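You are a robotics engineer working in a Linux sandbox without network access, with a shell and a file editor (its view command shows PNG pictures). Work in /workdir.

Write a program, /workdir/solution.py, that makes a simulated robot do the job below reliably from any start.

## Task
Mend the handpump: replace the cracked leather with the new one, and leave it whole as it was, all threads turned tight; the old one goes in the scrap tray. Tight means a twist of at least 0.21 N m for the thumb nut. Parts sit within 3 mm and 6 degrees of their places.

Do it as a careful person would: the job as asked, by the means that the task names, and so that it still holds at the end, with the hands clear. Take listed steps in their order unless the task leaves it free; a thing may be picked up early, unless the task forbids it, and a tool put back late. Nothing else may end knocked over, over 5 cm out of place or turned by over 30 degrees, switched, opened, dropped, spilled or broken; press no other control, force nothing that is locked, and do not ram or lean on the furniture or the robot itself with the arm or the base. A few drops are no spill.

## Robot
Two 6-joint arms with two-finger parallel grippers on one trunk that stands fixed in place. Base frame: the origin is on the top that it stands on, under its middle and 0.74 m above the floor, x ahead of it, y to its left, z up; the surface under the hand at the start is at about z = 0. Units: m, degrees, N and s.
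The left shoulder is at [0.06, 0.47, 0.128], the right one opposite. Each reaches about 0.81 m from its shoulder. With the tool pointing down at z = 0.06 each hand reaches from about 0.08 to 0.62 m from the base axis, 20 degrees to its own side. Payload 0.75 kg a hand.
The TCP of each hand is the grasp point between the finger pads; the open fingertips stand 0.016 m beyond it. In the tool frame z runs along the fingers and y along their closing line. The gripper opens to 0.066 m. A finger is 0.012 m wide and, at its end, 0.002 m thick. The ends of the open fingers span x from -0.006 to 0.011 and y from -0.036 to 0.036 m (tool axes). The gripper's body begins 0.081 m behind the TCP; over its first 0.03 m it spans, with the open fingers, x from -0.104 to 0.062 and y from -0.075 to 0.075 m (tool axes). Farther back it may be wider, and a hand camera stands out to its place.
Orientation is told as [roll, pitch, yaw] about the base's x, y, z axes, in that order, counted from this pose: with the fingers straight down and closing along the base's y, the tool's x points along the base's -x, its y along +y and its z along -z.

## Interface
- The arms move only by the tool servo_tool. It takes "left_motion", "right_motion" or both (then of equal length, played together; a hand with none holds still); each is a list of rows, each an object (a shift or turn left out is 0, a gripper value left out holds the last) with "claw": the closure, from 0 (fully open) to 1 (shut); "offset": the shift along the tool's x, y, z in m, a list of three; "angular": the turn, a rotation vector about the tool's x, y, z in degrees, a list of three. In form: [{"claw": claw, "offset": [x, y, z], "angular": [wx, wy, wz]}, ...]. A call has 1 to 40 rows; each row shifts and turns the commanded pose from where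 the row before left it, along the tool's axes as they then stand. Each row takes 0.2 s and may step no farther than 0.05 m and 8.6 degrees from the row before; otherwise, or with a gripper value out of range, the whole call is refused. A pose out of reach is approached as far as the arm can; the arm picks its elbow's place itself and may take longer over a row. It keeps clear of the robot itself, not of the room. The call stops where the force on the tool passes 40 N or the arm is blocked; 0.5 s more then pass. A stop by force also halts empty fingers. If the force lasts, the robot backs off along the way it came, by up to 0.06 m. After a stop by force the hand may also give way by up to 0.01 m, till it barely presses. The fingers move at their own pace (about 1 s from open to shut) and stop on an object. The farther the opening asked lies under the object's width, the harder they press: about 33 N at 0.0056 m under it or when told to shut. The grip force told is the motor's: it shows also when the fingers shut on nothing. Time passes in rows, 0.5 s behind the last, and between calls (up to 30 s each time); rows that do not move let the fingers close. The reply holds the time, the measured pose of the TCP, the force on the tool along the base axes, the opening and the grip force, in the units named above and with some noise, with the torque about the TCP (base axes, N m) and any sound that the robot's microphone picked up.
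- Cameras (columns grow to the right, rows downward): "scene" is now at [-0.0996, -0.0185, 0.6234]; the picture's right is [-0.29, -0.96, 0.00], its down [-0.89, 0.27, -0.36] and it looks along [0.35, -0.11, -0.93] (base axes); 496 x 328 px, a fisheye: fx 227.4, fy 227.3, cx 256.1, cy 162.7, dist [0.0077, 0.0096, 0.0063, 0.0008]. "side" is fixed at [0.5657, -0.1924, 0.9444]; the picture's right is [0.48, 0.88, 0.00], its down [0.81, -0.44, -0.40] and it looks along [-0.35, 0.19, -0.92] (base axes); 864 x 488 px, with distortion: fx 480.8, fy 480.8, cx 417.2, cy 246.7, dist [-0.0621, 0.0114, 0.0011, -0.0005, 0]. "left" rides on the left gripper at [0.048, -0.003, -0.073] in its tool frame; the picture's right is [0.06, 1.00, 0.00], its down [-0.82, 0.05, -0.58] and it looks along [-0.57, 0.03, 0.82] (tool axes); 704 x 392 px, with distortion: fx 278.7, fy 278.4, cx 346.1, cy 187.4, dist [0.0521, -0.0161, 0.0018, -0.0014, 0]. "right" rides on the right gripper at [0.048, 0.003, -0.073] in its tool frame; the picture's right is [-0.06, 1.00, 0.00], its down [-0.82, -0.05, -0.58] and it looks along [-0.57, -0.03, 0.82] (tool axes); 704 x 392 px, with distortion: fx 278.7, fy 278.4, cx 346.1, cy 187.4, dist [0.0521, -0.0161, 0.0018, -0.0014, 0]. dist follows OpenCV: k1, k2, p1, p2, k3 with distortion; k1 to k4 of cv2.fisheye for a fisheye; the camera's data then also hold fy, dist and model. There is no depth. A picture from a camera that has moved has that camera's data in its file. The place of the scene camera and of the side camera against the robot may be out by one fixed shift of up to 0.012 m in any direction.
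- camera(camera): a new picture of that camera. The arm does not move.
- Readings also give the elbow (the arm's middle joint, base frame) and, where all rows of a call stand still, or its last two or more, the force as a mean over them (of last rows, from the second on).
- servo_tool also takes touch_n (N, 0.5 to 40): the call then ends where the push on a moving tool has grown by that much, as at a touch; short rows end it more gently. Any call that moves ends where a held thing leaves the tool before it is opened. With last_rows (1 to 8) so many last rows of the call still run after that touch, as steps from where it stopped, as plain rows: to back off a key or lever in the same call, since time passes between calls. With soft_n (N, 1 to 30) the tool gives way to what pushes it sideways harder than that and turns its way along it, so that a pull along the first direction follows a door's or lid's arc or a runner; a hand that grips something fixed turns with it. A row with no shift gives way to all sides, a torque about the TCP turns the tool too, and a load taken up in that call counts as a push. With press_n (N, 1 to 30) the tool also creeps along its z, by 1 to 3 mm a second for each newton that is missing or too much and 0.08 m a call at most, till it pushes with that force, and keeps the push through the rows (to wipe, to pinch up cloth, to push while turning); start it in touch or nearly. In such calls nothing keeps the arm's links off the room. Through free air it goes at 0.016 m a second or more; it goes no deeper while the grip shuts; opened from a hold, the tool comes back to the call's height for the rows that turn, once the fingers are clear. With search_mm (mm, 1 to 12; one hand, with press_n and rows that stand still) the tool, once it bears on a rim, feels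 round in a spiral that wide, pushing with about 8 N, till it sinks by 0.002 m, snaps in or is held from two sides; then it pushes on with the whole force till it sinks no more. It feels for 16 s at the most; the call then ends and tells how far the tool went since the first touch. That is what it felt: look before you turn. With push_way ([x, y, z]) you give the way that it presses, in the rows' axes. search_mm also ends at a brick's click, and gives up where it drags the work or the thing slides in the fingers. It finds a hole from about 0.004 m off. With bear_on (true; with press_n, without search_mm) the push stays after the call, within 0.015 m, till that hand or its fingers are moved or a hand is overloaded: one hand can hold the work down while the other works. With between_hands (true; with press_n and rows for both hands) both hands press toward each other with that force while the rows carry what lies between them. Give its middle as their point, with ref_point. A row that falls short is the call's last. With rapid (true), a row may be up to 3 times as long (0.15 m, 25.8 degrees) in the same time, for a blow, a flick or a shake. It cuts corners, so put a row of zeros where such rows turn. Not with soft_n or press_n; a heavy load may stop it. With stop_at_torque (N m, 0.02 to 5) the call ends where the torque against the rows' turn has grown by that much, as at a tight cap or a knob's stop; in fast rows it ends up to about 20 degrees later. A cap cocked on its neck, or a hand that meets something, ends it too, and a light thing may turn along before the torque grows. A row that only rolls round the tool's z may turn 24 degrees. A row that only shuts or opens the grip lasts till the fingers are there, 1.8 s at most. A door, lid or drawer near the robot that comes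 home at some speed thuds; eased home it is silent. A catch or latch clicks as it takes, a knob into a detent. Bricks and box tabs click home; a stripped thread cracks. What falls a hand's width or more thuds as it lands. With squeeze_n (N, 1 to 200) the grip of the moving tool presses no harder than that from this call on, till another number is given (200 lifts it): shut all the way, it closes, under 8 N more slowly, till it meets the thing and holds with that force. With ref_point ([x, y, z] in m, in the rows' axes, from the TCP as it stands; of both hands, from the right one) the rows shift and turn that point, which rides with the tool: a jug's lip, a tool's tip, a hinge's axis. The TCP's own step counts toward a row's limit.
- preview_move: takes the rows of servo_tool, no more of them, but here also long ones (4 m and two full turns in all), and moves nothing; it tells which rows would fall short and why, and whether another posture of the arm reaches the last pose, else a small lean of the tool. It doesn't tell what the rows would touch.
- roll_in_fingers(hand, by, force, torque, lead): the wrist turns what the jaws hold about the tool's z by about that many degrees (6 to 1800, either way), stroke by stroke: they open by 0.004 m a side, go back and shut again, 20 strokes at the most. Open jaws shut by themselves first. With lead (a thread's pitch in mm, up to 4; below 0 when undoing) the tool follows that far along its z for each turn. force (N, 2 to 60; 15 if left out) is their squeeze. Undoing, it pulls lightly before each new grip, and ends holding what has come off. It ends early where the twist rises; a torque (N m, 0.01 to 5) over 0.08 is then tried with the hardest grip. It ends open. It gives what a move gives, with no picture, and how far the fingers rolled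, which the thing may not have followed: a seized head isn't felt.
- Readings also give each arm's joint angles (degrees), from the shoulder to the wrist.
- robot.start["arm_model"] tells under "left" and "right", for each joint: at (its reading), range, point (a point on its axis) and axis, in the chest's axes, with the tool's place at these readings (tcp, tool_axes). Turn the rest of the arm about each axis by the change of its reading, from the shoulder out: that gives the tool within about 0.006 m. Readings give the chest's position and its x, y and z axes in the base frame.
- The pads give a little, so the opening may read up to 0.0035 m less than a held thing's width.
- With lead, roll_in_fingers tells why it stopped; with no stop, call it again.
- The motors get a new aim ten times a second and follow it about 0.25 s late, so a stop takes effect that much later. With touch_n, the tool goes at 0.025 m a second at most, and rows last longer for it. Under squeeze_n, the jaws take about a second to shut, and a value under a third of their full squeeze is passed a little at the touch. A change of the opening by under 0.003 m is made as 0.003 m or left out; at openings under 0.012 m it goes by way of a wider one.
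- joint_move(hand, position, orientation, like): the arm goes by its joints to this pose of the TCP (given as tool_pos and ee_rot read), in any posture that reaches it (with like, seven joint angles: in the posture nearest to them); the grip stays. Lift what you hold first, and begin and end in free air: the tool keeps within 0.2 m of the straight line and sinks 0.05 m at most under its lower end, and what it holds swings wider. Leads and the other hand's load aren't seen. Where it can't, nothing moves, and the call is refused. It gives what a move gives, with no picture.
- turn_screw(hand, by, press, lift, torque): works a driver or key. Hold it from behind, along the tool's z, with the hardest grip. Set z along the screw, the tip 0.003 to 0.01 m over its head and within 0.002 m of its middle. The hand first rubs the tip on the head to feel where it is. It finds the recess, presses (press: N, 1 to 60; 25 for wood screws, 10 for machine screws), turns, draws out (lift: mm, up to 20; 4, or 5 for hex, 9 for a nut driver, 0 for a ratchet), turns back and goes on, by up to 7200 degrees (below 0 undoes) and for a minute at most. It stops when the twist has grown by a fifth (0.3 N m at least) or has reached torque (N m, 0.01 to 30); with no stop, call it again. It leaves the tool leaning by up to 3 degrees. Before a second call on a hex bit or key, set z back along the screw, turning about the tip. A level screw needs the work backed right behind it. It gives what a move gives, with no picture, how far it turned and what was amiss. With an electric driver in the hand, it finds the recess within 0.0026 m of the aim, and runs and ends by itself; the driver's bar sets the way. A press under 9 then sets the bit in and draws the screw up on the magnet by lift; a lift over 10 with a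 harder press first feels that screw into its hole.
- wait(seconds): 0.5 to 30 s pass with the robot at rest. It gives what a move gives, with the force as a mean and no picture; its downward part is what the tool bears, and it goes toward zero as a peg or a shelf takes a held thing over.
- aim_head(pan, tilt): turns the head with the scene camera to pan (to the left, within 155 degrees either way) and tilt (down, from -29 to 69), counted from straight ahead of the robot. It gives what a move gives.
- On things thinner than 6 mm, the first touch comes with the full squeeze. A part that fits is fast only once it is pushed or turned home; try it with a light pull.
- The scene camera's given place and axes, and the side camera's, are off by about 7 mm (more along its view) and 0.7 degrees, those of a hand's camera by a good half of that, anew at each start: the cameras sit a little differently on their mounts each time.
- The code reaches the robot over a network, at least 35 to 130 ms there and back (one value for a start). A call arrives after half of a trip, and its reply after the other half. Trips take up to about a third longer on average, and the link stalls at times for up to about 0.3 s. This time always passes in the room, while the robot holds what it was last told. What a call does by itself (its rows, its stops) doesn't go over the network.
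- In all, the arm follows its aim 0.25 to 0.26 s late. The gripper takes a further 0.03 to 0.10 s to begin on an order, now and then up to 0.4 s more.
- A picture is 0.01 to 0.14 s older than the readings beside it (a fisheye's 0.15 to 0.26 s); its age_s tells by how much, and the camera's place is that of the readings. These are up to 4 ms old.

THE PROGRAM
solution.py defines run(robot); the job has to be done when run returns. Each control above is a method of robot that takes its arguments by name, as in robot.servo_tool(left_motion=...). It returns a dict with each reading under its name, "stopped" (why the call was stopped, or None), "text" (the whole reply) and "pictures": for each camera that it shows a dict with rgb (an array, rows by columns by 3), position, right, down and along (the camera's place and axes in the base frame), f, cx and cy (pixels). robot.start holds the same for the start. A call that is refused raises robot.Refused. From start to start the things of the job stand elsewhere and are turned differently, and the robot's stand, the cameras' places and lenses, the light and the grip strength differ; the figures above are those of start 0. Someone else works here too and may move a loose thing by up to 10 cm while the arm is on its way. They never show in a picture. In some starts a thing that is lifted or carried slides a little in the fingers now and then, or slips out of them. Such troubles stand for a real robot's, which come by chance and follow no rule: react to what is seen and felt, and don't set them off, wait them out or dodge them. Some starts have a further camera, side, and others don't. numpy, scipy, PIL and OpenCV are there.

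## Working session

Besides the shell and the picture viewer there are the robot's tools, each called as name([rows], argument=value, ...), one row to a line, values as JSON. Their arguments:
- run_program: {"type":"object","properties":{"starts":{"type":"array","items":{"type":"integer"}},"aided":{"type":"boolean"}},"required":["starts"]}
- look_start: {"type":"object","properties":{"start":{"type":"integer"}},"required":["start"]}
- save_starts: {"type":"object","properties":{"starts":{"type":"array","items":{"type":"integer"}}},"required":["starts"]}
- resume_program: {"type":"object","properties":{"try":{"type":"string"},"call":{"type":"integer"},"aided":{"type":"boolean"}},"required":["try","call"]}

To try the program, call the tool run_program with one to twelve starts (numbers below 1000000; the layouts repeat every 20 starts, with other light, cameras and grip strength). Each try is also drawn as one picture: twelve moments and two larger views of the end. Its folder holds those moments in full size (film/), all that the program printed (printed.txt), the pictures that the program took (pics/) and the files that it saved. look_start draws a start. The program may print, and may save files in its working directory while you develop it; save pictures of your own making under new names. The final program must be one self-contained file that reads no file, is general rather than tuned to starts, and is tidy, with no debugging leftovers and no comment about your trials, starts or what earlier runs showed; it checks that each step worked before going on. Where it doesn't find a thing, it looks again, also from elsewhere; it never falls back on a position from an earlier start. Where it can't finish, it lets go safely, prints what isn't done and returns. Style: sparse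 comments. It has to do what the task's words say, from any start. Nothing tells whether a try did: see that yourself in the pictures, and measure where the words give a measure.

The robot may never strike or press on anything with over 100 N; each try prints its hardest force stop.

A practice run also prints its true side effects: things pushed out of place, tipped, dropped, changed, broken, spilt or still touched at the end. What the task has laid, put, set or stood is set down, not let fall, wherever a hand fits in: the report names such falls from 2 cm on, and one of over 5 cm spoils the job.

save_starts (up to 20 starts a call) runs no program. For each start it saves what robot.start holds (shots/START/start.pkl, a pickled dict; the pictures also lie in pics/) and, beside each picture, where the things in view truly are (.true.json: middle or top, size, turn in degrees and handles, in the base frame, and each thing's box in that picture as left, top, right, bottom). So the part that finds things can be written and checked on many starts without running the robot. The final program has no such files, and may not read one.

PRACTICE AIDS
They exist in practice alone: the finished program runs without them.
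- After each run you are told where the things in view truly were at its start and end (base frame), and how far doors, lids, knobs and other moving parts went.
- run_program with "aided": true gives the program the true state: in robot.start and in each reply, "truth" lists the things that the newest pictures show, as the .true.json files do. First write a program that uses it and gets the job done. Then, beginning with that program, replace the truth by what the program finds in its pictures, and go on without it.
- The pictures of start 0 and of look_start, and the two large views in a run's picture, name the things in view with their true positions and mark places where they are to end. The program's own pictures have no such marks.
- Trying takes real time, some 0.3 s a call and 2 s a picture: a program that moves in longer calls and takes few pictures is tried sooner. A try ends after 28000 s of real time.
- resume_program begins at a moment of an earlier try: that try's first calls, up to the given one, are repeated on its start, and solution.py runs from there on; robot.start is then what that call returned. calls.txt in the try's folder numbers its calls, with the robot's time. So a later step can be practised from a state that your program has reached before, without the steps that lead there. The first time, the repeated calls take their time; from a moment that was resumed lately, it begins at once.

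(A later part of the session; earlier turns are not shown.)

```bash
cd /workdir; cat src/b_world.py src/b_xfind.py src/c_kin.py; cat dev/t5.py; cat tmp/b0.txt tmp/w0.txt
```

```text
# ---------------------------------------------------------------- shapes of the things
# The pump's frame: on the table under the valve's pin, x away from the spout, y along the studs.
# Each part's frame is the middle of its underside.

STUD_Y, STUD_TOP, PIN_TOP, SEAT_TOP, BARREL_FOOT, FLANGE_TOP = 0.064, 0.159, 0.064, 0.042, 0.030, 0.142
LEATHER_HEIGHT, NUT_HEIGHT, HANDLE_HEIGHT, PEG_SHOULDER, TRAY_FLOOR = 0.005, 0.016, 0.1397, 0.020, 0.004
FLANGE_HEIGHT, THREAD, PITCH, STROKE, FINGERTIP, WALL_X = 0.1028, 0.008, 0.00125, 0.04, 0.0166, 0.39


def lozenge(middle, end):
    """Outline of a flange: a round middle and a round ear at each stud."""
    bend = np.arcsin((middle - end) / STUD_Y)
    arcs = [(middle, 0, -bend, bend), (end, STUD_Y, bend, np.pi - bend),
            (middle, 0, np.pi - bend, np.pi + bend), (end, -STUD_Y, np.pi + bend, 2 * np.pi - bend)]
    return np.array([(radius * np.cos(a), y + radius * np.sin(a))
                     for radius, y, first, last in arcs for a in np.linspace(first, last, 11 if y else 6)])


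def disc(radius, z0, z1, colour, edges='tbs', at=(0, 0), **more):
    return Solid(circle(radius, *at, 36 if radius > 0.006 else 16), z0, z1, colour, edges, **more)


def dot(radius, z, colour, at=(0, 0)):
    return disc(radius, z, z + 1e-4, colour, 't', at)


def rod(radius, z0, z1, tip, colour, tip_colour, at=(0, 0)):
    return [disc(radius, z0, z1 - 0.002, colour, 's', at),
            disc(radius, z1 - 0.002, z1, tip_colour, 't', at, top=circle(tip, *at, 16))]


def level(height):
    """The frame for a solid that lies along x."""
    return pose(height * Z, rot(90 * Y))


def block(x0, x1, y, z0, z1):
    return Solid(box(x0, x1, -y, y), z0, z1, 'finger', '')


def finger_shape(opening):
    solids = []
    for side in (-1, 1):
        def section(x0, x1, y0, y1):
            return box(x0, x1, *sorted((side * (opening / 2 + y0), side * (opening / 2 + y1))))
        waist = section(-0.0173, 0.0181, 0.0043, 0.0222)
        solids += [Solid(waist, -0.03, FINGERTIP, 'finger', 'ts', top=section(-0.0013, 0.0087, 0, 0.0018)),
                   Solid(section(-0.03, 0.026, 0.007, 0.03), -0.085, -0.03, 'finger', '', top=waist),
                   Solid(section(0.01, 0.032, 0.005, 0.028), -0.068, -0.05, 'finger', '')]
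    return solids


def barrel_shape(stroke):
    return [disc(0.029, 0, FLANGE_HEIGHT, 'red', 's'),
            Solid(lozenge(0.0307, 0.0146), FLANGE_HEIGHT, 0.1114, 'red'),
            *(dot(0.0051, 0.1114, 'hole', at) for at in STUDS),
            disc(0.008, -0.058, -0.025, 'red', 's', frame=level(0.0836)),
            disc(0.008, 0, 0.023, 'red', '', frame=pose((-0.0665, 0, 0.062), rot(20 * Y))),
            disc(0.0095, 0.1114, 0.12, 'brass', ''),
            disc(0.003, 0.12, HANDLE_HEIGHT + stroke, 'steel', ''),
            disc(0.0091, -0.0315, 0.0315, 'wood', 's', frame=level(HANDLE_HEIGHT + stroke))]


def leather_shape(colour):
    return [disc(0.022, 0, LEATHER_HEIGHT, colour, 't'), dot(0.0036, LEATHER_HEIGHT, 'bore')]


def moved(solids, frame):
    """The solids as they lie in the frame's outer frame."""
    out = [copy.copy(solid) for solid in solids]
    for solid in out:
        solid.low, solid.high = apply(frame, solid.low), apply(frame, solid.high)
        solid.along, solid.normals = solid.along @ frame[:3, :3].T, solid.normals @ frame[:3, :3].T
        solid.offsets = solid.offsets + solid.normals @ frame[:3, 3]
    return out


def skin(solids):
    """Points all over the solids' faces."""
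    points = []
    for solid in solids:
        run = np.r_[0, np.cumsum(np.linalg.norm(solid.along, axis=1))]
        height = norm(solid.high[0] - solid.low[0])
        pitch = np.clip(run[-1] / 40, 0.003, 0.016)
        index = np.interp(np.arange(0, run[-1], pitch), run, np.arange(len(run)))
        rings = [solid.at(index, index * 0 + share) for share in np.linspace(0, 1, int(height / max(pitch, 0.006)) + 2)]
        middle = solid.high.mean(0)
        shares = np.arange(0, 1, max(pitch, 0.006) / np.linalg.norm(solid.high - middle, axis=1).max())
        points += rings + [middle + (rings[-1] - middle) * share for share in shares]
    points = np.vstack(points)
    return points[np.unique(np.round(points / 0.003), axis=0, return_index=True)[1]]


STUDS = (0, STUD_Y), (0, -STUD_Y)
BARREL_SIDES = [(x, side * y, z) for x, y, z in ((-0.79, 0.47, 0.39), (-0.6, 0.73, -0.33), (0.97, 0.24, -0.03)) for side in (-1, 1)]
BASE = [Solid(box(-0.0797, 0.0596, -0.1096, 0.1096), 0.001, 0.0172, 'wood'),
        Solid([(-0.0748, 0), (-0.0627, -0.0095), (-0.0627, 0.0095)], 0.0172, 0.0173, 'paint', 't'),
        Solid(lozenge(0.0398, 0.0148), 0.019, 0.0292, 'iron'),
        disc(0.036, 0.0292, 0.034, 'iron', ''),
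        disc(0.017, 0.0292, SEAT_TOP, 'brass', 't', side='shade'),
        *(dot(0.0033, SEAT_TOP, 'bore', apply(pose(turn=rot((30 + 60 * k) * Z)), 0.0095 * X)[:2]) for k in range(6)),
        *rod(0.0028, SEAT_TOP, PIN_TOP, 0.0017, 'knurl', 'brass'),
        *(solid for at in STUDS for solid in rod(0.0037, 0.0292, STUD_TOP, 0.0029, 'steel', 'thread', at))]
NUT = [disc(0.0148, 0, NUT_HEIGHT, 'brass', 'ts', side='knurl'), dot(0.0043, NUT_HEIGHT, 'bore')]
WEIGHT = [disc(0.016, 0, 0.007, 'brass', 't', side='shade'), disc(0.009, 0.007, 0.024, 'brass', 'ts', side='knurl'),
          dot(0.0034, 0.024, 'bore')]
PEG_BOARD = [Solid(box(-0.03, 0.03, -0.028, 0.028), 0, 0.0084, 'wood'), disc(0.008, 0.0084, PEG_SHOULDER, 'wood', ''),
             disc(0.003, PEG_SHOULDER, 0.024, 'wood', '')]
TRAY = [Solid(box(-0.051, 0.051, -0.04, 0.04), 0, TRAY_FLOOR, 'tin', 't'),
        *(Solid(box(-length, length, width - 0.0025, width), 0, 0.025, 'tin', 't', frame=pose(turn=rot(angle * Z)))
          for length, width, angles in ((0.05, 0.044, (0, 180)), (0.039, 0.0547, (90, 270))) for angle in angles)]
LEAFLET = [Solid(box(-0.095, 0.096, -0.211, 0.211), 0, 0.262, 'paper', top=box(0.056, 0.058, -0.211, 0.211))]
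MUG = [disc(0.04, 0, 0.086, 'paper', 'ts')]
HAND = [block(-0.03, 0.032, 0.076, -0.125, -0.079), block(-0.065, -0.03, 0.02, -0.135, -0.095),
        block(-0.11, -0.055, 0.023, -0.14, -0.09), block(-0.03, 0.04, 0.035, -0.225, -0.125),
        block(0.03, 0.064, 0.018, -0.09, -0.057)]
FOREARM = [block(-0.04, 0.04, 0.04, -0.03, 0.32)]
TRUNK = [disc(0.045, 0, 0.03, 'finger'), disc(0.025, 0, 0.4, 'finger', top=circle(0.025, -0.08)),
         *(disc(radius, 0, 0.11, 'finger', at=(x, y)) for radius, x in ((0.11, 0.06), (0.09, -0.08)) for y in (-0.47, 0.47))]


# ---------------------------------------------------------------- finding things by their colours

TABLE, RED, WARM, GREY, PALE = range(5)
UNSEEN = 0.6, 0.1, 0.1, 0.1, 0.1


def tones(colours):
    """How much each colour is the table's, red, warm (wood, brass, leather), grey and pale, each from 0 to 1."""
    def above(value, edge, width):
        return np.clip((value - edge) / width + 0.5, 0, 1)
    r, g, b = np.moveaxis(np.asarray(colours, np.float32) + 5, -1, 0)
    cool = (b - r) / (r + g + b)
    table, hot = above(cool, 0.1, 0.05), above(-cool, 0.1, 0.07)
    red, plain = hot * above((r - g) / (r - b + 1e-3), 0.8, 0.15), 1 - table - hot
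    return np.stack([table, red, hot - red, 0.99 * plain, plain * above(g, 140, 40)], -1)


def corners(solids):
    return np.vstack([ring for solid in solids for ring in (solid.low, solid.high)])


def marks(solids, eye, pitch):
    """Points that show from the eye on a thing and on the table at its foot, and the tone to expect at each."""
    shadow = corners(solids)
    shadow = eye + (shadow - eye) * eye[2] / np.maximum(eye[2] - shadow[:, 2:], 0.3 * eye[2])
    spans = [np.arange(np.floor(low / pitch) - 3, np.ceil(high / pitch) + 4) * pitch
             for low, high in zip(shadow.min(0)[:2], shadow.max(0)[:2])]
    grid = np.stack(np.meshgrid(*spans, [0]), -1)[:, :, 0]
    points = grid.reshape(-1, 3)
    rays = unit(points - eye)
    depth, colour, which = cast([(solids, pose(-eye))], rays)
    hit = which >= 0
    points[hit] = eye + rays[hit] * depth[hit, None]
    from_any, from_foot = (cv2.distanceTransform(np.uint8(~part).reshape(grid.shape[:2]), cv2.DIST_L2, 3).ravel()
                           for part in (hit, hit & (points[:, 2] < 0.07)))
    keep = hit | ((from_any > 1.2) & (from_foot < 3))
    return points[keep], tones(colour[keep]).argmax(1)


class TopView:
    """A picture's tones laid out over the table, within `reach` of a place. Known bodies are left out."""

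    def __init__(self, picture, camera, middle, reach, cell, known=()):
        self.picture, self.camera, self.middle, self.cell = picture, camera, np.r_[middle[:2], 0], cell
        steps = np.arange(-reach, reach, cell)
        self.grid = np.stack(np.meshgrid(steps, steps, [0]), -1)[:, :, 0] + self.middle
        self.layers, colours = {}, picture.smooth
        bluish = colours[colours[..., 2] > 1.1 * colours[..., 0] + 5]
        if len(bluish) > 0.02 * picture.size.prod():
            colours = colours * np.median(unit(np.array(COLOURS['table'])) / unit(bluish + 1), 0)
        self.tones = tones(colours)
        paper = np.uint8(self.tones[..., PALE] > 0.5)
        cv2.drawContours(paper, cv2.findContours(paper, cv2.RETR_EXTERNAL, cv2.CHAIN_APPROX_SIMPLE)[0], -1, 1, cv2.FILLED)
        self.tones[..., PALE] = paper
        hidden = np.zeros(colours.shape[:2], np.uint8)
        for solids, frame in known:
            for solid in solids:
                seen = apply(frame, skin([solid]))
                seen = seen[seen[:, 2] > 0.3 * np.linalg.norm(seen, axis=1)]
                if len(seen):
                    cv2.fillConvexPoly(hidden, cv2.convexHull(picture.pixels(seen).astype(np.int32)), 1)
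        self.tones[cv2.dilate(hidden, np.ones((3, 3))) > 0] = UNSEEN

    def layer(self, tone, height):
        if (tone, height) not in self.layers:
            pixels = self.picture.pixels(apply(inv(self.camera), self.grid + height * Z)).astype(np.float32)
            self.layers[tone, height] = cv2.remap(self.tones[..., tone].copy(), pixels, None, cv2.INTER_LINEAR, borderValue=UNSEEN[tone])
        return self.layers[tone, height]

    def score(self, solids, pitch):
        points, expected = marks(solids, self.camera[:3, 3] - self.middle, pitch)
        heights, counts = np.round(points[:, 2] / 0.015) * 0.015, np.bincount(expected)
        weights = counts[expected] ** -0.5 / np.sqrt(counts).sum()
        cells = np.round(points[:, :2] / self.cell).astype(int)
        half, score = np.abs(cells).max(), 0
        for tone, height in set(zip(expected, heights)):
            chosen, kernel = (expected == tone) & (heights == height), np.zeros((2 * half + 1,) * 2, np.float32)
            np.add.at(kernel, tuple(cells[chosen].T[::-1] + half), weights[chosen])
            score += cv2.filter2D(self.layer(tone, height), -1, kernel, borderType=cv2.BORDER_CONSTANT)
        return score

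    def find(self, solids, stances):
        """The three best places for a thing on the table: for each, the likely poses with their scores from 0 to 1."""
        size = np.ptp(corners(solids)[:, :2], axis=0).min()
        scores = [np.array([self.score(moved(solids, stance), max(size / 12, self.cell)) for stance in side]) for side in stances]
        best, places = np.vstack(scores).max(0), []
        for _ in range(3):
            near = np.linalg.norm(self.grid - self.grid.reshape(-1, 3)[best.argmax()], axis=-1) < 0.7 * size
            poses = [(local[k].max(), shifted(side[k], self.grid[near][local[k].argmax()]))
                     for side, local in zip(stances, (score[:, near] * (best[near] > 0) for score in scores))
                     for k in np.argsort(-local.max(1))[:3]]
            places.append(sorted(poses, key=lambda option: -option[0]))
            best[near] = 0
        return places


def headings(first, last, step):
    return [pose(turn=rot(angle * Z)) for angle in range(first, last, step)]

# ---------------------------------------------------------------- the arm's joints

LINKS = np.array([(0, 0, 0), (0, 0, 0), (0.0595, 0, 0.3), (0, 0, 0.2), (0, 0, 0.1), (0, 0, 0.1048), (0, 0, 0.095)])
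MASSES = ((1, (0.02, 0, 0.2), 0.8), (2, (0, 0, 0.1), 0.32), (3, (0, 0, 0.05), 0.41), (4, (0, 0, 0.04), 0.11), (5, (-0.015, 0, 0), 0.6))


def spin(axis, angle):
    c, s = np.cos(np.radians(angle)), np.sin(np.radians(angle))
    return np.array([[c, 0, s], [0, 1, 0], [-s, 0, c]] if axis == 'y' else [[c, -s, 0], [s, c, 0], [0, 0, 1]])


class Chain:
    def __init__(self, start, hand):
        model = start['arm_model'][hand]
        self.shoulder = np.add(start['chest position'], model['point'][1])
        self.sense = np.sign(model['axis'][0][2])
        self.limits = np.delete(model['range'], 2, 0).T

    def frames(self, joints):
        """The frames of the six links and of the tool."""
        frame, out = pose(self.shoulder), []
        for link, axis, angle in zip(LINKS, 'zyyzyzz', [*joints, 0]):
            frame = frame @ pose(link, spin(axis, angle * self.sense if axis == 'z' else angle))
            out.append(frame)
        return out

    def axes(self, frames):
        return np.array([f[:3, 1] if axis == 'y' else f[:3, 2] * self.sense for f, axis in zip(frames, 'zyyzyz')])

    def jacobian(self, frames):
        """How the tool moves for each degree of each joint."""
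        axes = self.axes(frames)
        return np.c_[np.radians(np.cross(axes, frames[6][:3, 3] - [f[:3, 3] for f in frames[:6]])), axes].T

    def loads(self, frames):
        """The torque of the arm's weight at each joint."""
        places = np.array([apply(frames[link], place) for link, place, _ in MASSES])
        forces = np.array([-9.81 * mass * Z for _, _, mass in MASSES])
        return np.array([np.cross(places[max(k - 1, 0):] - frames[k][:3, 3], forces[max(k - 1, 0):]).sum(0) @ axis
                         for k, axis in enumerate(self.axes(frames))])

    def solve(self, tool, near):
        """The joint angles for a tool pose that lie nearest to `near`, or None out of reach."""
        wrist = apply(tool, [0, 0, -LINKS[5:, 2].sum()]) - self.shoulder
        upper, fore, length = norm(LINKS[2]), LINKS[3:5, 2].sum(), norm(wrist)
        if not 0.1 < length < upper + fore - 1e-5:
            return None
        crank = np.degrees(np.arctan2(LINKS[2, 0], LINKS[2, 2]))
        bend = np.degrees(np.arccos((length ** 2 - upper ** 2 - fore ** 2) / (2 * upper * fore)))
        rise = np.degrees(np.arccos((length ** 2 + upper ** 2 - fore ** 2) / (2 * upper * length)))
        swing, lift = heading(wrist), np.degrees(np.arccos(wrist[2] / length)) - rise - crank
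        rest = (spin('z', swing) @ spin('y', lift + bend + crank)).T @ tool[:3, :3]
        roll, pitch, twist = heading(rest[:2, 2]), np.degrees(np.arccos(np.clip(rest[2, 2], -1, 1))), heading(rest[2, :2] * [-1, 1])
        options = [np.array([swing * self.sense, lift, bend + crank, (roll + flip) * self.sense, pitch * sign, (twist + flip) * self.sense])
                   for flip, sign in ((0, 1), (180, -1))]
        return min((near + wrap(option - near) for option in options), key=lambda joints: np.abs(joints - near)[3:5].sum())

    def room(self, joints):
        """Degrees left to the end of a joint, the stretched elbow, the straight wrist or the hand's bracket meeting the forearm."""
        return min((joints - self.limits[0]).min(), (self.limits[1] - joints).min(), joints[2] - 20, joints[4] - 10,
                   max(101 - joints[4], 135 - abs(joints[5])))
exec(open('/workdir/dev/fake.py').read())
what=sys.argv[1]; rng=np.random.default_rng(int(sys.argv[2]))
for i in range(int(sys.argv[3])):
    k=rng.integers(20); j=fake(k)
    for n in j.nuts: n.frame=shifted(n.frame,.008*Z)
    for th in (*j.nuts,j.barrel,j.weight): th.frame=j.plan(th,ASIDE)[2]; th.seated=False
    th={'b':j.barrel,'w':j.weight,'n':j.nuts[0]}[what]; goal=j.seats[th]
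    if what=='n': j.barrel.frame=j.seats[j.barrel]; goal=shifted(goal,.008*Z)
    S=sum(th.stances()[1:],[]); f0=th.frame; out='%2d %s'%(k,mm(apply(inv(j.rig.base()),f0[:3,3])[:2]).round())
    for rep in range(5):
        while True:
            a=rng.uniform(0,6.3); n=rng.integers(len(S)); th.frame=shifted(S[n],f0[:3,3]+rng.uniform(.03,.14)*np.array([np.cos(a),np.sin(a),0]))
            if cKDTree(j.obstacles(th)).query(apply(th.frame,th.points))[0].min()>.015: break
        t1=time.time(); out+=' |s%d'%(n//24)
        try:
          for leg in range(4):
            fr=th.frame; arm,grip=j.choose(th,goal); pts=j.obstacles(th); sp=Space(arm,pts,th.grip.opening)
            rise=j.hover(th,th.frame,pts); s1,place=j.best_place(sp,th,grip,j.places(th,th.bound_for))
            arm.joints=arm.home.copy(); far,way=j.way_in(th,th.frame@grip,rise); q=arm.joints_for(shifted(th.frame@grip,far*way))
            r0=Space(arm,j.obstacles(),th.grip.opening).route(q); arm.joints=arm.joints_for(shifted(th.frame@grip,rise*Z))
            th.frame=inv(grip); th.holder=arm
            r1=Space(arm,pts,th.grip.width,th).route(arm.joints_for(shifted(place,j.hover(th,place,pts)*Z)@grip))
            th.holder=None; th.frame=place; arm.joints=arm.home.copy()
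            out+=' %s%d>%d%s'%(arm.hand[0].upper(),tilt(fr@grip),tilt(place@grip),'~' if th.fallen else '')
            if th.bound_for is goal: break
        except Trouble as e: out+=' FAIL %s'%str(e)[:22]
        th.holder=None; out+=' %.0fs'%(time.time()-t1)
        for a in j.arms: a.joints=a.home.copy()
    print(out,flush=True)
17 [440. 400.] |s3 L14>85 L0>0 15s |s1 L27>85 L0>0 12s |s3 L14>85 L0>0 15s |s5 L3>84 L0>0 10s |s4 L3>85 L0>0 16s
14 [440. 460.] |s0 L27>85 L0>0 9s |s3 L14>85 L0>0 12s |s0 L27>85 L0>0 9s |s4 L3>85 L0>0 10s |s4 FAIL no hand can bring the  0s
19 [380. 240.] |s4 L3>85 L9>9 12s |s2 L14>85 L9>9 9s |s1 L27>85 L9>9 11s |s4 L3>85 L9>9 10s |s3 L14>85 L0>0 10s
missing peg board
15 [400. 440.] |s2 L14>85 L0>0 10s |s0 L27>84 L0>0 11s |s0 L7>7~ L27>85 L0>0 16s |s0 L7>7~ L27>84 L0>0 14s |s0 L2>2~ L27>85 L0>0 14s
17 [440. 400.] |s4 L3>85 L0>0 12s |s5 L3>85 L0>0 12s |s1 L27>84 L0>0 10s |s1 L27>84 L0>0 13s |s5 L3>85 L0>0 13s
 0 [420. 300.] |s0 L27>85 L9>9 9s |s2 L14>14~ L14>85 L9>9 30s |s0 L27>85 L9>9 11s |s4 L3>85 L9>9 11s |s0 L7>7~ L27>84 L9>9 18s
19 [380. 240.] |s3 L14>14~ L14>85 L0>0 30s |s5 L3>85 L9>9 10s |s5 L3>85 L9>9 18s |s4 L3>85 L9>9 13s |s0 L27>84 L10>10 22s
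18 [420. 360.] |s1 L27>85 L0>0 19s |s3 L14>85 L0>0 13s |s0 L27>84 L0>0 14s |s3 FAIL no hand can bring the  0s |s3 L14>85 L0>0 14s
17 [120. 100.] |s0 FAIL no hand can bring the  18s |s0 L47>30 L5>29 42s |s0 FAIL no hand can bring the  11s |s0 R47>30 L10>25 34s |s0 FAIL no hand can bring the  5s
11 [120. -80.] |s0 R47>30 L10>25 12s |s0 R22>55 L34>0 16s |s0 R27>50 L34>0 19s |s0 R22>55 L34>0 21s |s0 R37>40 L10>25 17s
17 [120. 100.] |s0 L47>30 L4>29 50s |s0 L32>45 L4>29 45s |s0 FAIL no hand can bring the  0s |s0 L47>30 L5>29 41s |s0 L32>45 L4>29 54s
missing peg board
15 [260. 280.] |s0 L22>55 L0>35 19s |s0 L32>45 L29>4 27s |s0 L22>55 L0>34 17s |s0 L22>55 L0>35 13s |s0 L32>45 L29>4 11s
```

```bash
cd /workdir; cat src/d_rig.py src/b_vis.py
```

```text
# ---------------------------------------------------------------- the robot, and where its hands truly are

FULL_OPENING = 0.066
SOFTNESS = np.array([0, 0.2, 0.145, 0.7, 0.7, 0])  # how far a joint sags from its aim for each N m
DRAG = np.array([0.1, 0.95, 0.33, 0.1, 0.15, 0.12])  # how far a joint that has slid trails its aim
JUMP = np.array([0.12, 0.24, 0.18, 0.3, 0.3, 0.3])  # the least that a sticking joint moves
LEVERS = np.array([8.0, 8.0, 6.0, 3.5, 3.5, 0.8])  # mm at the fingers for each degree
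NEUTRAL = np.array([0.0, 0, 60, 0, 90, 0])
SHOULDER, WRIST = np.eye(6)[[1, 5]]
ARM_DOUBT = np.r_[1.2, 1.0, 1.0, 2.5, 2.5, 2.5, 0.003, 0.003, 0.004, 0.3, 0.3, 0.3, 0.1, 0.1, [0.001] * 3, [0.15] * 3]
DOUBT = np.r_[0.015, 0.015, 2.0, ARM_DOUBT, ARM_DOUBT]
OFFSETS, MOUNT, SAG, REST = slice(0, 6), slice(6, 12), slice(12, 14), slice(14, 20)


class Rig:
    """Keeps a Kalman filter over the pump's place and each arm's errors, fed by the fits of the pictures.

    An arm's errors: an offset of each joint, the camera's seat on the hand, the sag of shoulder and
    elbow under load, and a rest that holds only near the present pose. Poses are in the pump's frame.
    """

    def __init__(self, robot):
        self.robot, self.reply = robot, robot.start
        self.state, self.cover = np.zeros(len(DOUBT)), np.diag(DOUBT ** 2)
        self.arms = [Arm(self, hand, 3 + k * len(ARM_DOUBT)) for k, hand in enumerate(HANDS)]
        for arm in self.arms:
            arm.errors[SAG] = 0.03, 0.2

    def call(self, name, **arguments):
        try:
            reply = getattr(self.robot, name)(**arguments)
        except self.robot.Refused as refusal:
            raise Trouble(f'the robot refused a call ({refusal})')
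        if 'left_tool_pos' in reply:
            self.reply = reply
            for arm in self.arms:
                arm.read(arm.told(reply))
        return reply

    def picture(self, camera):
        return Picture(self.call('camera', camera=camera)['pictures'][camera])

    def base(self):
        """The robot's base frame."""
        return inv(pose((*self.state[:2], 0), spin('z', self.state[2])))

    def learn(self, predict, fit_with, accept):
        """Fits the pose that predict() gives from the state, and takes the result in if it is accepted."""
        frame, slope = predict(), np.zeros((6, len(self.state)))
        for k, step in enumerate(0.01 * DOUBT):
            self.state[k] += step
            slope[:, k] = gap(predict(), frame) / step
            self.state[k] -= step
        cover = slope @ self.cover @ slope.T
        fit = fit_with(frame, cover)
        if not accept(fit):
            return False
        gain = self.cover @ slope.T @ np.linalg.inv(cover)
        self.state += gain @ gap(fit.frame, frame)
        self.cover -= gain @ (cover - fit.cover) @ gain.T
        self.cover = (self.cover + self.cover.T) / 2
        return True


class Arm:
    def __init__(self, rig, hand, first):
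        self.rig, self.hand, self.chain = rig, hand, Chain(rig.reply, hand)
        self.span = slice(first, first + len(ARM_DOUBT))
        self.seat, self.held = None, None
        self.bias, self.drag = np.zeros(6), DRAG
        self.read(self.told(rig.reply))
        self.restart()
        self.seen_at = self.joints
        self.home = self.chain.solve(pose((0.24, 0.42 * np.sign(self.chain.shoulder[1]), 0.32), DOWN), NEUTRAL)

    @property
    def errors(self):
        return self.rig.state[self.span]

    @property
    def opening(self):
        return self.rig.reply[self.hand + '_grip_width']

    @property
    def force(self):
        """The upward force on the tool and its load."""
        return self.rig.reply[self.hand + '_wrist_force'][2] + self.burden

    @property
    def torque(self):
        """The twist against turning clockwise."""
        return self.rig.reply[self.hand + '_ft_torque'][2]

    @property
    def burden(self):
        return self.held.weight if self.held else 0

    def told(self, reply):
        turn = Rotation.from_euler('xyz', reply[self.hand + '_ee_rot'], degrees=True).as_matrix()
        return pose(reply[self.hand + '_tool_pos'], turn @ DOWN)

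    def read(self, tool):
        near = np.delete(self.rig.reply[self.hand + '_joint angles'], 2)
        joints = self.chain.solve(tool, near)
        self.joints = near if joints is None else joints
        self.load = self.torques(self.joints)[1:3]

    def torques(self, joints):
        frames = self.chain.frames(joints)
        return self.chain.loads(frames) - self.burden * np.degrees(self.chain.jacobian(frames)[2])

    def bend(self):
        return self.errors[OFFSETS] + np.r_[0, self.errors[SAG] * self.load, 0, 0, 0]

    def frames(self, joints):
        """Where the links and the tool truly are at these readings."""
        frames = self.chain.frames(joints + self.bend())
        return self.rig.base() @ np.array(frames[:6] + [nudged(frames[6], self.errors[REST])])

    def tool(self):
        return self.frames(self.joints)[6]

    def mount(self):
        return nudged(self.seat, self.errors[MOUNT])

    def camera(self):
        return self.tool() @ self.mount()

    def joints_for(self, tool, near=NEUTRAL):
        """The readings at which the tool truly is at that pose, or None."""
        bend = self.bend()
        joints = self.chain.solve(nudged(inv(self.rig.base()) @ tool, -self.errors[REST]), near + bend)
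        return None if joints is None else joints - bend

    def forget(self):
        """Lets the local rest of the error fade by how far the arm went since its last picture."""
        share = np.exp(-(0.02 + norm((self.joints - self.seen_at) * LEVERS) / 80))
        rest = np.arange(self.span.start, self.span.stop)[REST]
        self.rig.state[rest] *= share
        self.rig.cover[rest] *= share
        self.rig.cover[:, rest] *= share
        self.rig.cover[rest, rest] += (1 - share ** 2) * ARM_DOUBT[REST] ** 2
        self.seen_at = self.joints

    def picture(self):
        picture = self.rig.picture(self.hand)
        if self.seat is None:
            self.seat = inv(self.told(self.rig.reply)) @ picture.told
        self.read(picture.told @ inv(self.seat))
        self.forget()
        return picture

    def send(self, aims, rest=0, **options):
        """Commands a chain of joint aims, one row each, then some still rows. Tells what stopped it, if anything."""
        tools = [self.chain.frames(joints)[6] for joints in [self.aim] + aims]
        steps = [inv(a) @ b for a, b in zip(tools, tools[1:])] + [np.eye(4)] * rest
        rows = [{'offset': step[:3, 3].tolist(), 'angular': rotvec(step).tolist()} for step in steps]
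        for first in range(0, len(rows), 40):
            reply = self.rig.call('servo_tool', **{self.hand + '_motion': rows[first:first + 40]}, **options)
            self.aim = aims[min(first + 40, len(aims)) - 1]
            stop = reply['stopped'] or ('out of reach' in reply['text'] and 'out of reach')
            if stop:
                self.restart()
            self.check_grip()
            if stop:
                return stop
        return None

    def check_grip(self):
        if self.held and self.opening < 0.4 * self.held.grip.width:
            thing = self.let_go()
            thing.lost = True
            raise Trouble(f'the {thing.name} slipped out of the fingers')

    def restart(self):
        """After a stop the robot holds the tool where it is."""
        self.aim = self.holding_aim(self.joints)

    def holding_aim(self, joints):
        return joints + self.bias - SOFTNESS * self.torques(joints)

    def anchor(self):
        """In free air, sets the robot's commanded pose outright, since rows only shift it and it drifts."""
        aim = self.holding_aim(self.joints)
        tool = self.chain.frames(aim)[6]
        angles = Rotation.from_matrix(tool[:3, :3] @ DOWN).as_euler('xyz', degrees=True)
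        with contextlib.suppress(Trouble):
            self.rig.call('joint_move', hand=self.hand, position=tool[:3, 3].tolist(), orientation=angles.tolist(),
                          like=np.insert(aim, 2, 0).tolist())
            self.aim = aim
        self.check_grip()

    def follow(self, path, rest=1, free=True):
        """Goes along joint readings, aiming each joint ahead by its sag and friction.

        In free air the lag that is left at the end corrects both, and nothing may stop the arm.
        """
        aims, joints, start, way = [], self.joints, self.joints, np.zeros(6)
        for point in path:
            going = np.abs(point - joints) > 0.3 * JUMP
            way, joints = np.where(going, np.sign(point - joints), way), np.where(going, point, joints)
            aims.append(self.holding_aim(joints) + way * self.drag)
        if len(path) == 1:
            aims[0] += way * np.maximum(0.3 * JUMP - way * (aims[0] - self.aim), 0)
        stop = self.send(aims, rest)
        if free:
            if stop:
                raise Trouble(f'the {self.hand} arm was stopped ({stop})')
            lag = self.aim - self.holding_aim(self.joints)
            slid = (way != 0) & (np.abs(self.joints - start) > 0.5 * JUMP)
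            excess = np.where(slid, lag - way * self.drag, lag - np.clip(lag, -self.drag - JUMP, self.drag + JUMP))
            self.bias = self.bias + 0.45 * excess
            self.drag = np.clip(self.drag + 0.25 * way * excess, 0.4 * DRAG, 1.8 * DRAG)
        return stop

    def move(self, goal, pace=0.01, rest=1, free=True):
        """Goes straight to a pose."""
        start, path = self.tool(), [self.joints]
        way = gap(goal, start)
        count = int(np.ceil(max(norm(way[:3]) / pace, norm(way[3:]) / 5, 1)))
        for k in range(count):
            path.append(self.joints_for(nudged(start, way * (k + 1) / count), path[-1]))
            if path[-1] is None or self.chain.room(path[-1]) < 0:
                raise Trouble(f'the {self.hand} arm does not reach far enough')
        return self.follow(path[1:], rest, free)

    def settle(self, goal, side=0.6, height=1.5, turn=0.8, point=(0, 0, 0), tries=12):
        """Brings a point of the tool to where it is at the goal pose, within so many mm and degrees.

        Each try moves those joints whose jumps are likely to leave the least error.
        """
        if norm(gap(goal, self.tool()) / [0.004, 0.004, 0.004, 3, 3, 3]) > 1:
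            self.move(goal)
        scale = 1 / np.array([side / 1000, side / 1000, height / 1000, turn, turn, turn])
        for attempt in range(tries):
            frames = self.frames(self.joints)
            frames[6] = frames[6] @ pose(point)
            miss = gap(goal @ pose(point), frames[6]) * scale
            if max(norm(miss[:2]), abs(miss[2]), norm(miss[3:])) < 1 + 0.05 * attempt:
                return
            slope, options = self.chain.jacobian(frames) * scale[:, None], []
            for chosen in np.array(list(itertools.product((0, 1), repeat=6)))[1:]:
                move = np.linalg.lstsq(slope * chosen, miss, rcond=1e-4)[0]
                move = chosen * np.sign(move) * np.clip(np.abs(move), JUMP, 4)
                options.append((norm(miss - slope @ move) ** 2 + norm(slope * chosen * 0.4 * JUMP) ** 2, move))
            move = min(options, key=lambda option: option[0])[1]
            count = int(max(np.abs(move * LEVERS).max() / 10, np.abs(move).sum() / 5)) + 1
            self.follow([self.joints + move * (k + 1) / count for k in range(count)])

    def push(self, goal, step=0.002, force=10):
        """Goes straight up or down to a pose in short steps, unless something holds it back. Tells how far it stays from it."""
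        left = goal[2, 3] - self.tool()[2, 3]
        way, left = np.sign(left), abs(left)
        short = left
        for _ in range(int(left / step) + 10):
            short = max(min(short, left) - step, left - 0.014)
            stop = self.move(shifted(goal, -way * short * Z), step / 2, rest=2, free=False)
            left = way * (goal[2, 3] - self.tool()[2, 3])
            if stop or left < 0.0005 or -way * self.force > force:
                break
        return left

    def raised(self, goal, height):
        """The pose from which the shoulder alone brings the tool down by this height to the goal."""
        joints = self.joints_for(goal, self.joints)
        if joints is None:
            raise Trouble(f'the {self.hand} arm does not reach far enough')
        return self.frames(joints + SHOULDER * height / self.chain.jacobian(self.frames(joints))[2, 1])[6]

    def dip(self, level):
        """Sinks to a level by the shoulder alone, so that the other joints stay as they stick."""
        first = max(self.aim[1], self.holding_aim(self.joints)[1] + self.drag[1] - 0.3)
        for aim in first + 0.2 * np.arange(1, 14):
            stop = self.send([self.aim + SHOULDER * (aim - self.aim[1])], 2)
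            if stop or self.force > 10 or self.tool()[2, 3] < level:
                break

    def feel_in(self):
        """Presses lightly down and feels round until the held thing slides onto its pin."""
        self.rig.call('servo_tool', **{self.hand + '_motion': [{}, {}]}, press_n=8, search_mm=4, push_way=(-self.tool()[2, :3]).tolist())
        self.restart()
        self.check_grip()

    def rise(self, height, way=Z):
        """Goes straight up or out or, where the arm is too short for that, lifts by the shoulder."""
        top = self.joints_for(shifted(self.tool(), height * way), self.joints)
        if top is not None and self.chain.room(top) > 2:
            return self.move(shifted(self.tool(), height * way), 0.006, free=False)
        lift = SHOULDER * height / self.chain.jacobian(self.frames(self.joints))[2, 1]
        return self.follow([self.joints + lift * share for share in np.linspace(0.2, 1, 5)], free=False)

    def relax(self):
        self.follow([self.joints], free=False)

    def twist(self, angle, pace=20, **options):
        """Turns the last joint alone, until it stands so far clockwise."""
        way = WRIST * (angle * self.chain.sense - self.aim[5])
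        count = int(abs(way[5]) / pace) + 1
        return self.send([self.aim + way * (k + 1) / count for k in range(count)], **options)

    def open(self, width, squeeze=200):
        claw = float(np.clip(1 - width / FULL_OPENING, 0, 1))
        if self.rig.call('servo_tool', **{self.hand + '_motion': [{'claw': claw}]}, squeeze_n=squeeze)['stopped']:
            self.restart()

    def hold(self, thing):
        thing.frame, thing.holder, thing.seated, self.held = inv(self.tool()) @ thing.frame, self, False, thing

    def let_go(self):
        thing = self.held
        thing.frame, thing.holder, self.held = thing.pose, None, None
        return thing

# ---------------------------------------------------------------- solids

COLOURS = {'table': (100, 130, 165), 'wood': (210, 160, 100), 'red': (160, 45, 38), 'iron': (58, 56, 56),
           'brass': (175, 130, 40), 'knurl': (100, 63, 18), 'shade': (45, 36, 15), 'bore': (50, 35, 20),
           'steel': (105, 100, 98), 'thread': (150, 145, 140), 'hole': (70, 50, 55), 'paint': (65, 55, 42),
           'leather': (215, 140, 70), 'cracked': (66, 62, 58), 'tin': (118, 128, 142), 'paper': (230, 225, 210),
           'finger': (35, 35, 36)}


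class Solid:
    """A convex outline drawn out along z, to `top` if it tapers. `edges` names those to fit: top, bottom, sides."""

    def __init__(self, outline, z0, z1, colour, edges='tbs', frame=np.eye(4), side=None, top=None):
        count = len(outline)
        self.edges = edges
        self.low = apply(frame, np.c_[outline, np.full(count, z0)])
        self.high = apply(frame, np.c_[outline if top is None else top, np.full(count, z1)])
        self.colours = np.array([COLOURS[side or colour], COLOURS[colour]], float)
        self.along = np.roll(self.low, -1, 0) - self.low
        self.normals = np.vstack([unit(np.cross(self.along, self.high - self.low)), -frame[:3, 2], frame[:3, 2]])
        self.offsets = (self.normals * np.vstack([self.low, self.low[0], self.high[0]])).sum(1)

    def hit(self, eye, rays):
        """Distance along each ray to the solid (inf for a miss), and whether it meets an end face."""
        speed = rays @ self.normals.T
        reach = (self.offsets - self.normals @ eye) / np.where(np.abs(speed) < 1e-9, 1e-9, speed)
        enter = np.where(speed < 0, reach, -np.inf)
        near, far = enter.max(1), np.where(speed >= 0, reach, np.inf).min(1)
        return np.where((near <= far) & (near > 0), near, np.inf), enter.argmax(1) >= len(self.low)

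    def at(self, index, height):
        corner = np.floor(index).astype(int)
        part, height = (index - corner)[:, None], height[:, None]
        first, second = (self.low[k] * (1 - height) + self.high[k] * height for k in (corner, (corner + 1) % len(self.low)))
        return first * (1 - part) + second * part

    def samples(self, eye, pitch):
        """Places (outline index, height) and directions of points on the edges that may show from eye."""
        facing = self.normals @ eye > self.offsets
        front = facing[:-2]
        pitch *= norm(eye - (self.low + self.high).mean(0) / 2)
        found = [np.zeros((0, 5))]
        for height, name, ring in ((1, 't', self.high), (0, 'b', self.low)):
            if name in self.edges:
                run = np.r_[0, np.cumsum(np.linalg.norm(np.roll(ring, -1, 0) - ring, axis=1))]
                count = int(np.clip(run[-1] / pitch, 10, 160))
                index = np.interp((np.arange(count) + 0.5) / count * run[-1], run, np.arange(len(run)))
                index = index[front[index.astype(int)] | facing[height - 2]]
                found.append(np.c_[index, index * 0 + height, unit(self.along[index.astype(int)])])
        if 's' in self.edges:
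            for corner in np.flatnonzero(front != np.roll(front, 1)):
                way = self.high[corner] - self.low[corner]
                count = min(int(norm(way) / pitch), 40)
                heights = (np.arange(count) + 0.5) / max(count, 1)
                found.append(np.c_[np.full(count, corner), heights, np.tile(unit(way), (count, 1))])
        found = np.vstack(found)
        return found[:, 0], found[:, 1], found[:, 2:]


def circle(radius, x=0.0, y=0.0, count=36):
    angle = np.arange(count) * 2 * np.pi / count
    radius /= np.sqrt(np.cos(np.pi / count))
    return np.c_[x + radius * np.cos(angle), y + radius * np.sin(angle)]


def box(x0, x1, y0, y1):
    return [(x0, y0), (x1, y0), (x1, y1), (x0, y1)]


# ---------------------------------------------------------------- pictures

class Picture:
    def __init__(self, shot):
        axes = np.array([shot['right'], shot['down'], shot['along']], float).T
        self.told = pose(shot['position'], Rotation.from_matrix(axes).as_matrix())
        self.rgb = np.asarray(shot['rgb'])[..., :3]
        self.focal = np.array([shot['f'], shot.get('fy', shot['f'])])
        self.centre = np.array([shot['cx'], shot['cy']])
        self.dist = np.r_[np.asarray(shot.get('dist', []), float), np.zeros(5)][:5]
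        self.fisheye = shot.get('model') == 'fisheye'
        self.size = np.array(self.rgb.shape[1::-1])
        smooth = cv2.GaussianBlur(self.rgb.astype(np.float32), (0, 0), 0.7)
        self.smooth = smooth * np.float32(125 / np.percentile(smooth.mean(2), 75))

    def bend(self, flat):
        square = (flat ** 2).sum(-1, keepdims=True)
        if self.fisheye:
            angle = np.arctan(np.sqrt(square))
            return unit(flat) * angle * np.polyval([*self.dist[3::-1], 1], angle ** 2)
        k1, k2, p1, p2, k3 = self.dist
        skew = np.array([p2, p1])
        capped = np.minimum(square, 3.0)
        return flat * (1 + capped * (k1 + capped * (k2 + capped * k3)) + 2 * (flat @ skew)[..., None]) + capped * skew

    def pixels(self, points):
        """Pixels of points given in the camera's frame."""
        return self.bend(points[..., :2] / np.maximum(points[..., 2:], 1e-3)) * self.focal + self.centre

    def rays(self, pixels):
        bent = (np.asarray(pixels, float) - self.centre) / self.focal
        if self.fisheye:
            size = angle = np.linalg.norm(bent, axis=-1, keepdims=True)
            for _ in range(8):
                angle = size / np.polyval([*self.dist[3::-1], 1], angle ** 2)
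            return np.concatenate([unit(bent) * np.sin(angle), np.cos(angle)], -1)
        flat = bent
        for _ in range(6):
            flat = flat + bent - self.bend(flat)
        return unit(np.concatenate([flat, np.ones_like(flat[..., :1])], -1))

    def inside(self, pixels, margin=3):
        return ((pixels > margin) & (pixels < self.size - 1 - margin)).all(-1)

    def colour(self, pixels):
        pixels = np.asarray(pixels, np.float32)
        return cv2.remap(self.smooth, pixels[..., 0], pixels[..., 1], cv2.INTER_LINEAR, borderMode=cv2.BORDER_REPLICATE)


def cast(bodies, rays):
    """Depth, colour and number of the first solid that each ray meets. bodies: (solids, pose in the camera)."""
    depth, which = np.full(len(rays), np.inf), np.full(len(rays), -1)
    colour = np.tile(np.array(COLOURS['table'], float), (len(rays), 1))
    number = 0
    for solids, frame in bodies:
        eye, local = inv(frame)[:3, 3], rays @ frame[:3, :3]
        for solid in solids:
            reach, end = solid.hit(eye, local)
            nearer = reach < depth
            depth[nearer], which[nearer], colour[nearer] = reach[nearer], number, solid.colours[end[nearer].astype(int)]
            number += 1
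    return depth, colour, which


class Edges:
    """The points on a body's edges that show in a picture, with the change of colour to expect across each."""

    def __init__(self, picture, solids, frame, others, spacing=4.0):
        eye = inv(frame)[:3, 3]
        rows = [np.zeros((0, 9))]
        for number, solid in enumerate(solids):
            index, height, way = solid.samples(eye, spacing / picture.focal[0])
            rows.append(np.c_[solid.at(index, height), way, index * 0 + number, index, height])
        rows = np.vstack(rows)
        seen = apply(frame, rows[:, :3])
        keep = picture.inside(picture.pixels(seen)) & (seen[:, 2] > 0.02)
        rows, seen = rows[keep], seen[keep]
        pixels = picture.pixels(seen)
        along = unit(picture.pixels(apply(frame, rows[:, :3] + 1e-4 * rows[:, 3:6])) - pixels)
        normals = along[:, ::-1] * [1, -1]
        rays = picture.rays(np.vstack([pixels - 1.2 * normals, pixels + 1.2 * normals]))
        depth, colour, which = (np.array(np.split(a, 2)) for a in cast([(solids, frame)] + others, rays))
        own = which == rows[:, 6]
        clear = own | (depth > np.linalg.norm(seen, axis=1) - 0.004)
        keep = own.any(0) & clear.all(0)
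        self.points, self.normals, self.rows = rows[keep, :3], normals[keep], rows[keep, 6:]
        self.change = (colour[1] - colour[0])[keep]
        self.signed = np.linalg.norm(self.change, axis=1) > 45

    def profiles(self, picture, pixels, reach):
        """Edge strength along each normal, from -reach to reach in half pixels."""
        steps = np.arange(-2 * reach - 1, 2 * reach + 2) / 2
        spots = pixels[:, None] + steps[:, None] * self.normals[:, None]
        side = self.normals[:, None, ::-1] * [1, -1]
        colour = sum(picture.colour(spots + k * side) for k in (-1, 0, 1)) / 3
        slope = colour[:, 2:] - colour[:, :-2]
        signed = np.maximum((slope * unit(self.change)[:, None]).sum(-1), 0)
        strength = np.where(self.signed[:, None], signed, 0.6 * np.linalg.norm(slope, axis=-1))
        return strength * picture.inside(spots[:, 1:-1], 0)

    def match(self, picture, pixels, reach):
        """Offset to the best edge near each point, and its weight."""
        strength = self.profiles(picture, pixels, reach)
        steps = np.arange(-2 * reach, 2 * reach + 1) / 2
        peaks = (strength[:, 1:-1] >= strength[:, 2:]) & (strength[:, 1:-1] > strength[:, :-2])
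        score = peaks * strength[:, 1:-1] * np.exp(-0.5 * (steps[1:-1] / (0.7 * reach)) ** 2)
        best, rows = score.argmax(1) + 1, np.arange(len(pixels))
        before, top, after = (strength[rows, best + k] for k in (-1, 0, 1))
        offset = steps[best] + 0.25 * np.clip((after - before) / np.maximum(2 * top - before - after, 1e-6), -2, 2)
        return offset, (score.max(1) > 0) * np.clip((top - 4) / 12, 0, 1)


class Fit:
    """Fits an unknown pose so that a body's edges fall on the picture's.

    `frame` is the first guess and `cover` the covariance of its error (see nudged). place(frame) gives
    the body's pose in the camera, others(frame) the other bodies there. `support` is the share of the
    edges that were met, `count` their number.
    """

    def __init__(self, picture, solids, frame, cover, place, others):
        self.picture, self.solids, self.place, self.others = picture, solids, place, others
        self.start, self.root = frame, np.linalg.cholesky(cover)
        self.frame, self.cover, self.support, self.count, self.surprise = frame, cover, 0.0, 0, 0.0
        results = [result for result in map(self.refine, self.guesses()) if result]
        if results:
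            _, step, known, self.support, self.count = max(results, key=lambda result: result[0])
            self.frame, self.surprise = self.at(step), norm(step)
            self.cover = self.root @ np.linalg.inv(known) @ self.root.T

    def at(self, step):
        return nudged(self.start, self.root @ step)

    def linear(self, edges, step):
        def pixels(at):
            return self.picture.pixels(apply(self.place(self.at(at)), edges.points))
        now = pixels(step)
        return now, np.stack([(pixels(step + 0.01 * axis) - now) / 0.01 for axis in np.eye(6)], -1)

    def find_edges(self, step, spacing=4.0):
        return Edges(self.picture, self.solids, self.place(self.at(step)), self.others(self.at(step)), spacing)

    def guesses(self):
        """Likely steps, from a random search that narrows down on ever sharper edge profiles."""
        rng = np.random.default_rng(0)
        edges = self.find_edges(np.zeros(6), 6.0)
        if len(edges.points) < 8:
            return []
        pixels, slope = self.linear(edges, np.zeros(6))
        wide = float(np.median(np.linalg.norm(slope, axis=(1, 2))))
        if wide < 1.5:
            return [np.zeros(6)]
        dx, dy = (cv2.Sobel(self.picture.smooth, cv2.CV_32F, *k, scale=1 / 8) for k in ((1, 0), (0, 1)))
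        ways = np.round(np.arctan2(edges.normals[:, 1], edges.normals[:, 0]) / (np.pi / 8)).astype(int) % 8
        both = np.sqrt((dx ** 2 + dy ** 2).sum(-1))
        maps = []
        for way in np.arange(8) * np.pi / 8:
            across = np.linalg.norm(dx * np.float32(np.cos(way)) + dy * np.float32(np.sin(way)), axis=-1)
            maps.append((across / (both + 1e-3)) ** 8 * np.clip((both - 3) / 15, 0, 1))
        steps = rng.normal(size=(3000, 6)) * 1.2
        blur = max(wide / 5, 1.5)
        for _ in range(7):
            soft = np.array([cv2.GaussianBlur(m, (0, 0), blur) - cv2.GaussianBlur(m, (0, 0), 3 * blur) for m in maps]) * blur
            spots = np.round(pixels + np.einsum('nij,kj->kni', slope, steps, optimize=True)).astype(int)
            u, v = np.clip(spots[..., 0], 0, soft.shape[2] - 1), np.clip(spots[..., 1], 0, soft.shape[1] - 1)
            score = soft[ways, v, u].mean(1) - 0.004 * (steps ** 2).sum(1)
            order = np.argsort(-score)
            best = []
            for k in order[:400]:
                if all(np.abs(spots[k] - spots[j]).mean() > 1.2 * blur for j in best):
                    best.append(k)
                    if len(best) == 12:
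                        break
            best = steps[best]
            if blur <= 1.5:
                break
            flat = np.einsum('nij,ni->nj', slope, edges.normals)
            cover = np.linalg.inv(flat.T @ flat / len(flat) / (1.3 * blur) ** 2 + np.eye(6) * 2)
            steps = np.repeat(best, 150, 0) + rng.multivariate_normal(np.zeros(6), cover / 2, 150 * len(best))
            blur = max(blur * 0.6, 1.5)
        return [np.zeros(6)] + list(best[:3])

    def refine(self, step):
        for reach, fresh in ((6, True), (4, False), (3, True), (2, False), (2, False)):
            if fresh:
                edges = self.find_edges(step)
                if len(edges.points) < 8:
                    return None
            pixels, slope = self.linear(edges, step)
            offset, weight = edges.match(self.picture, pixels, reach)
            slope = np.einsum('nij,ni->nj', slope, edges.normals)
            change = np.zeros(6)
            for _ in range(6):
                robust = weight / (1 + ((offset - slope @ change) / (0.25 * reach)) ** 2) ** 2
                known = (slope.T * robust) @ slope / 1.5 ** 2 + np.eye(6)
                change = np.linalg.solve(known, (slope.T * robust) @ offset / 1.5 ** 2 - step)
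            step = step + change
        good = weight * np.exp(-0.5 * ((offset - slope @ change) / 0.7) ** 2)
        support = float(np.average(good, weights=edges.signed + 0.02))
        return good.sum() - 0.3 * len(good) - 0.5 * step @ step, step, known, support, int(good.sum())
```

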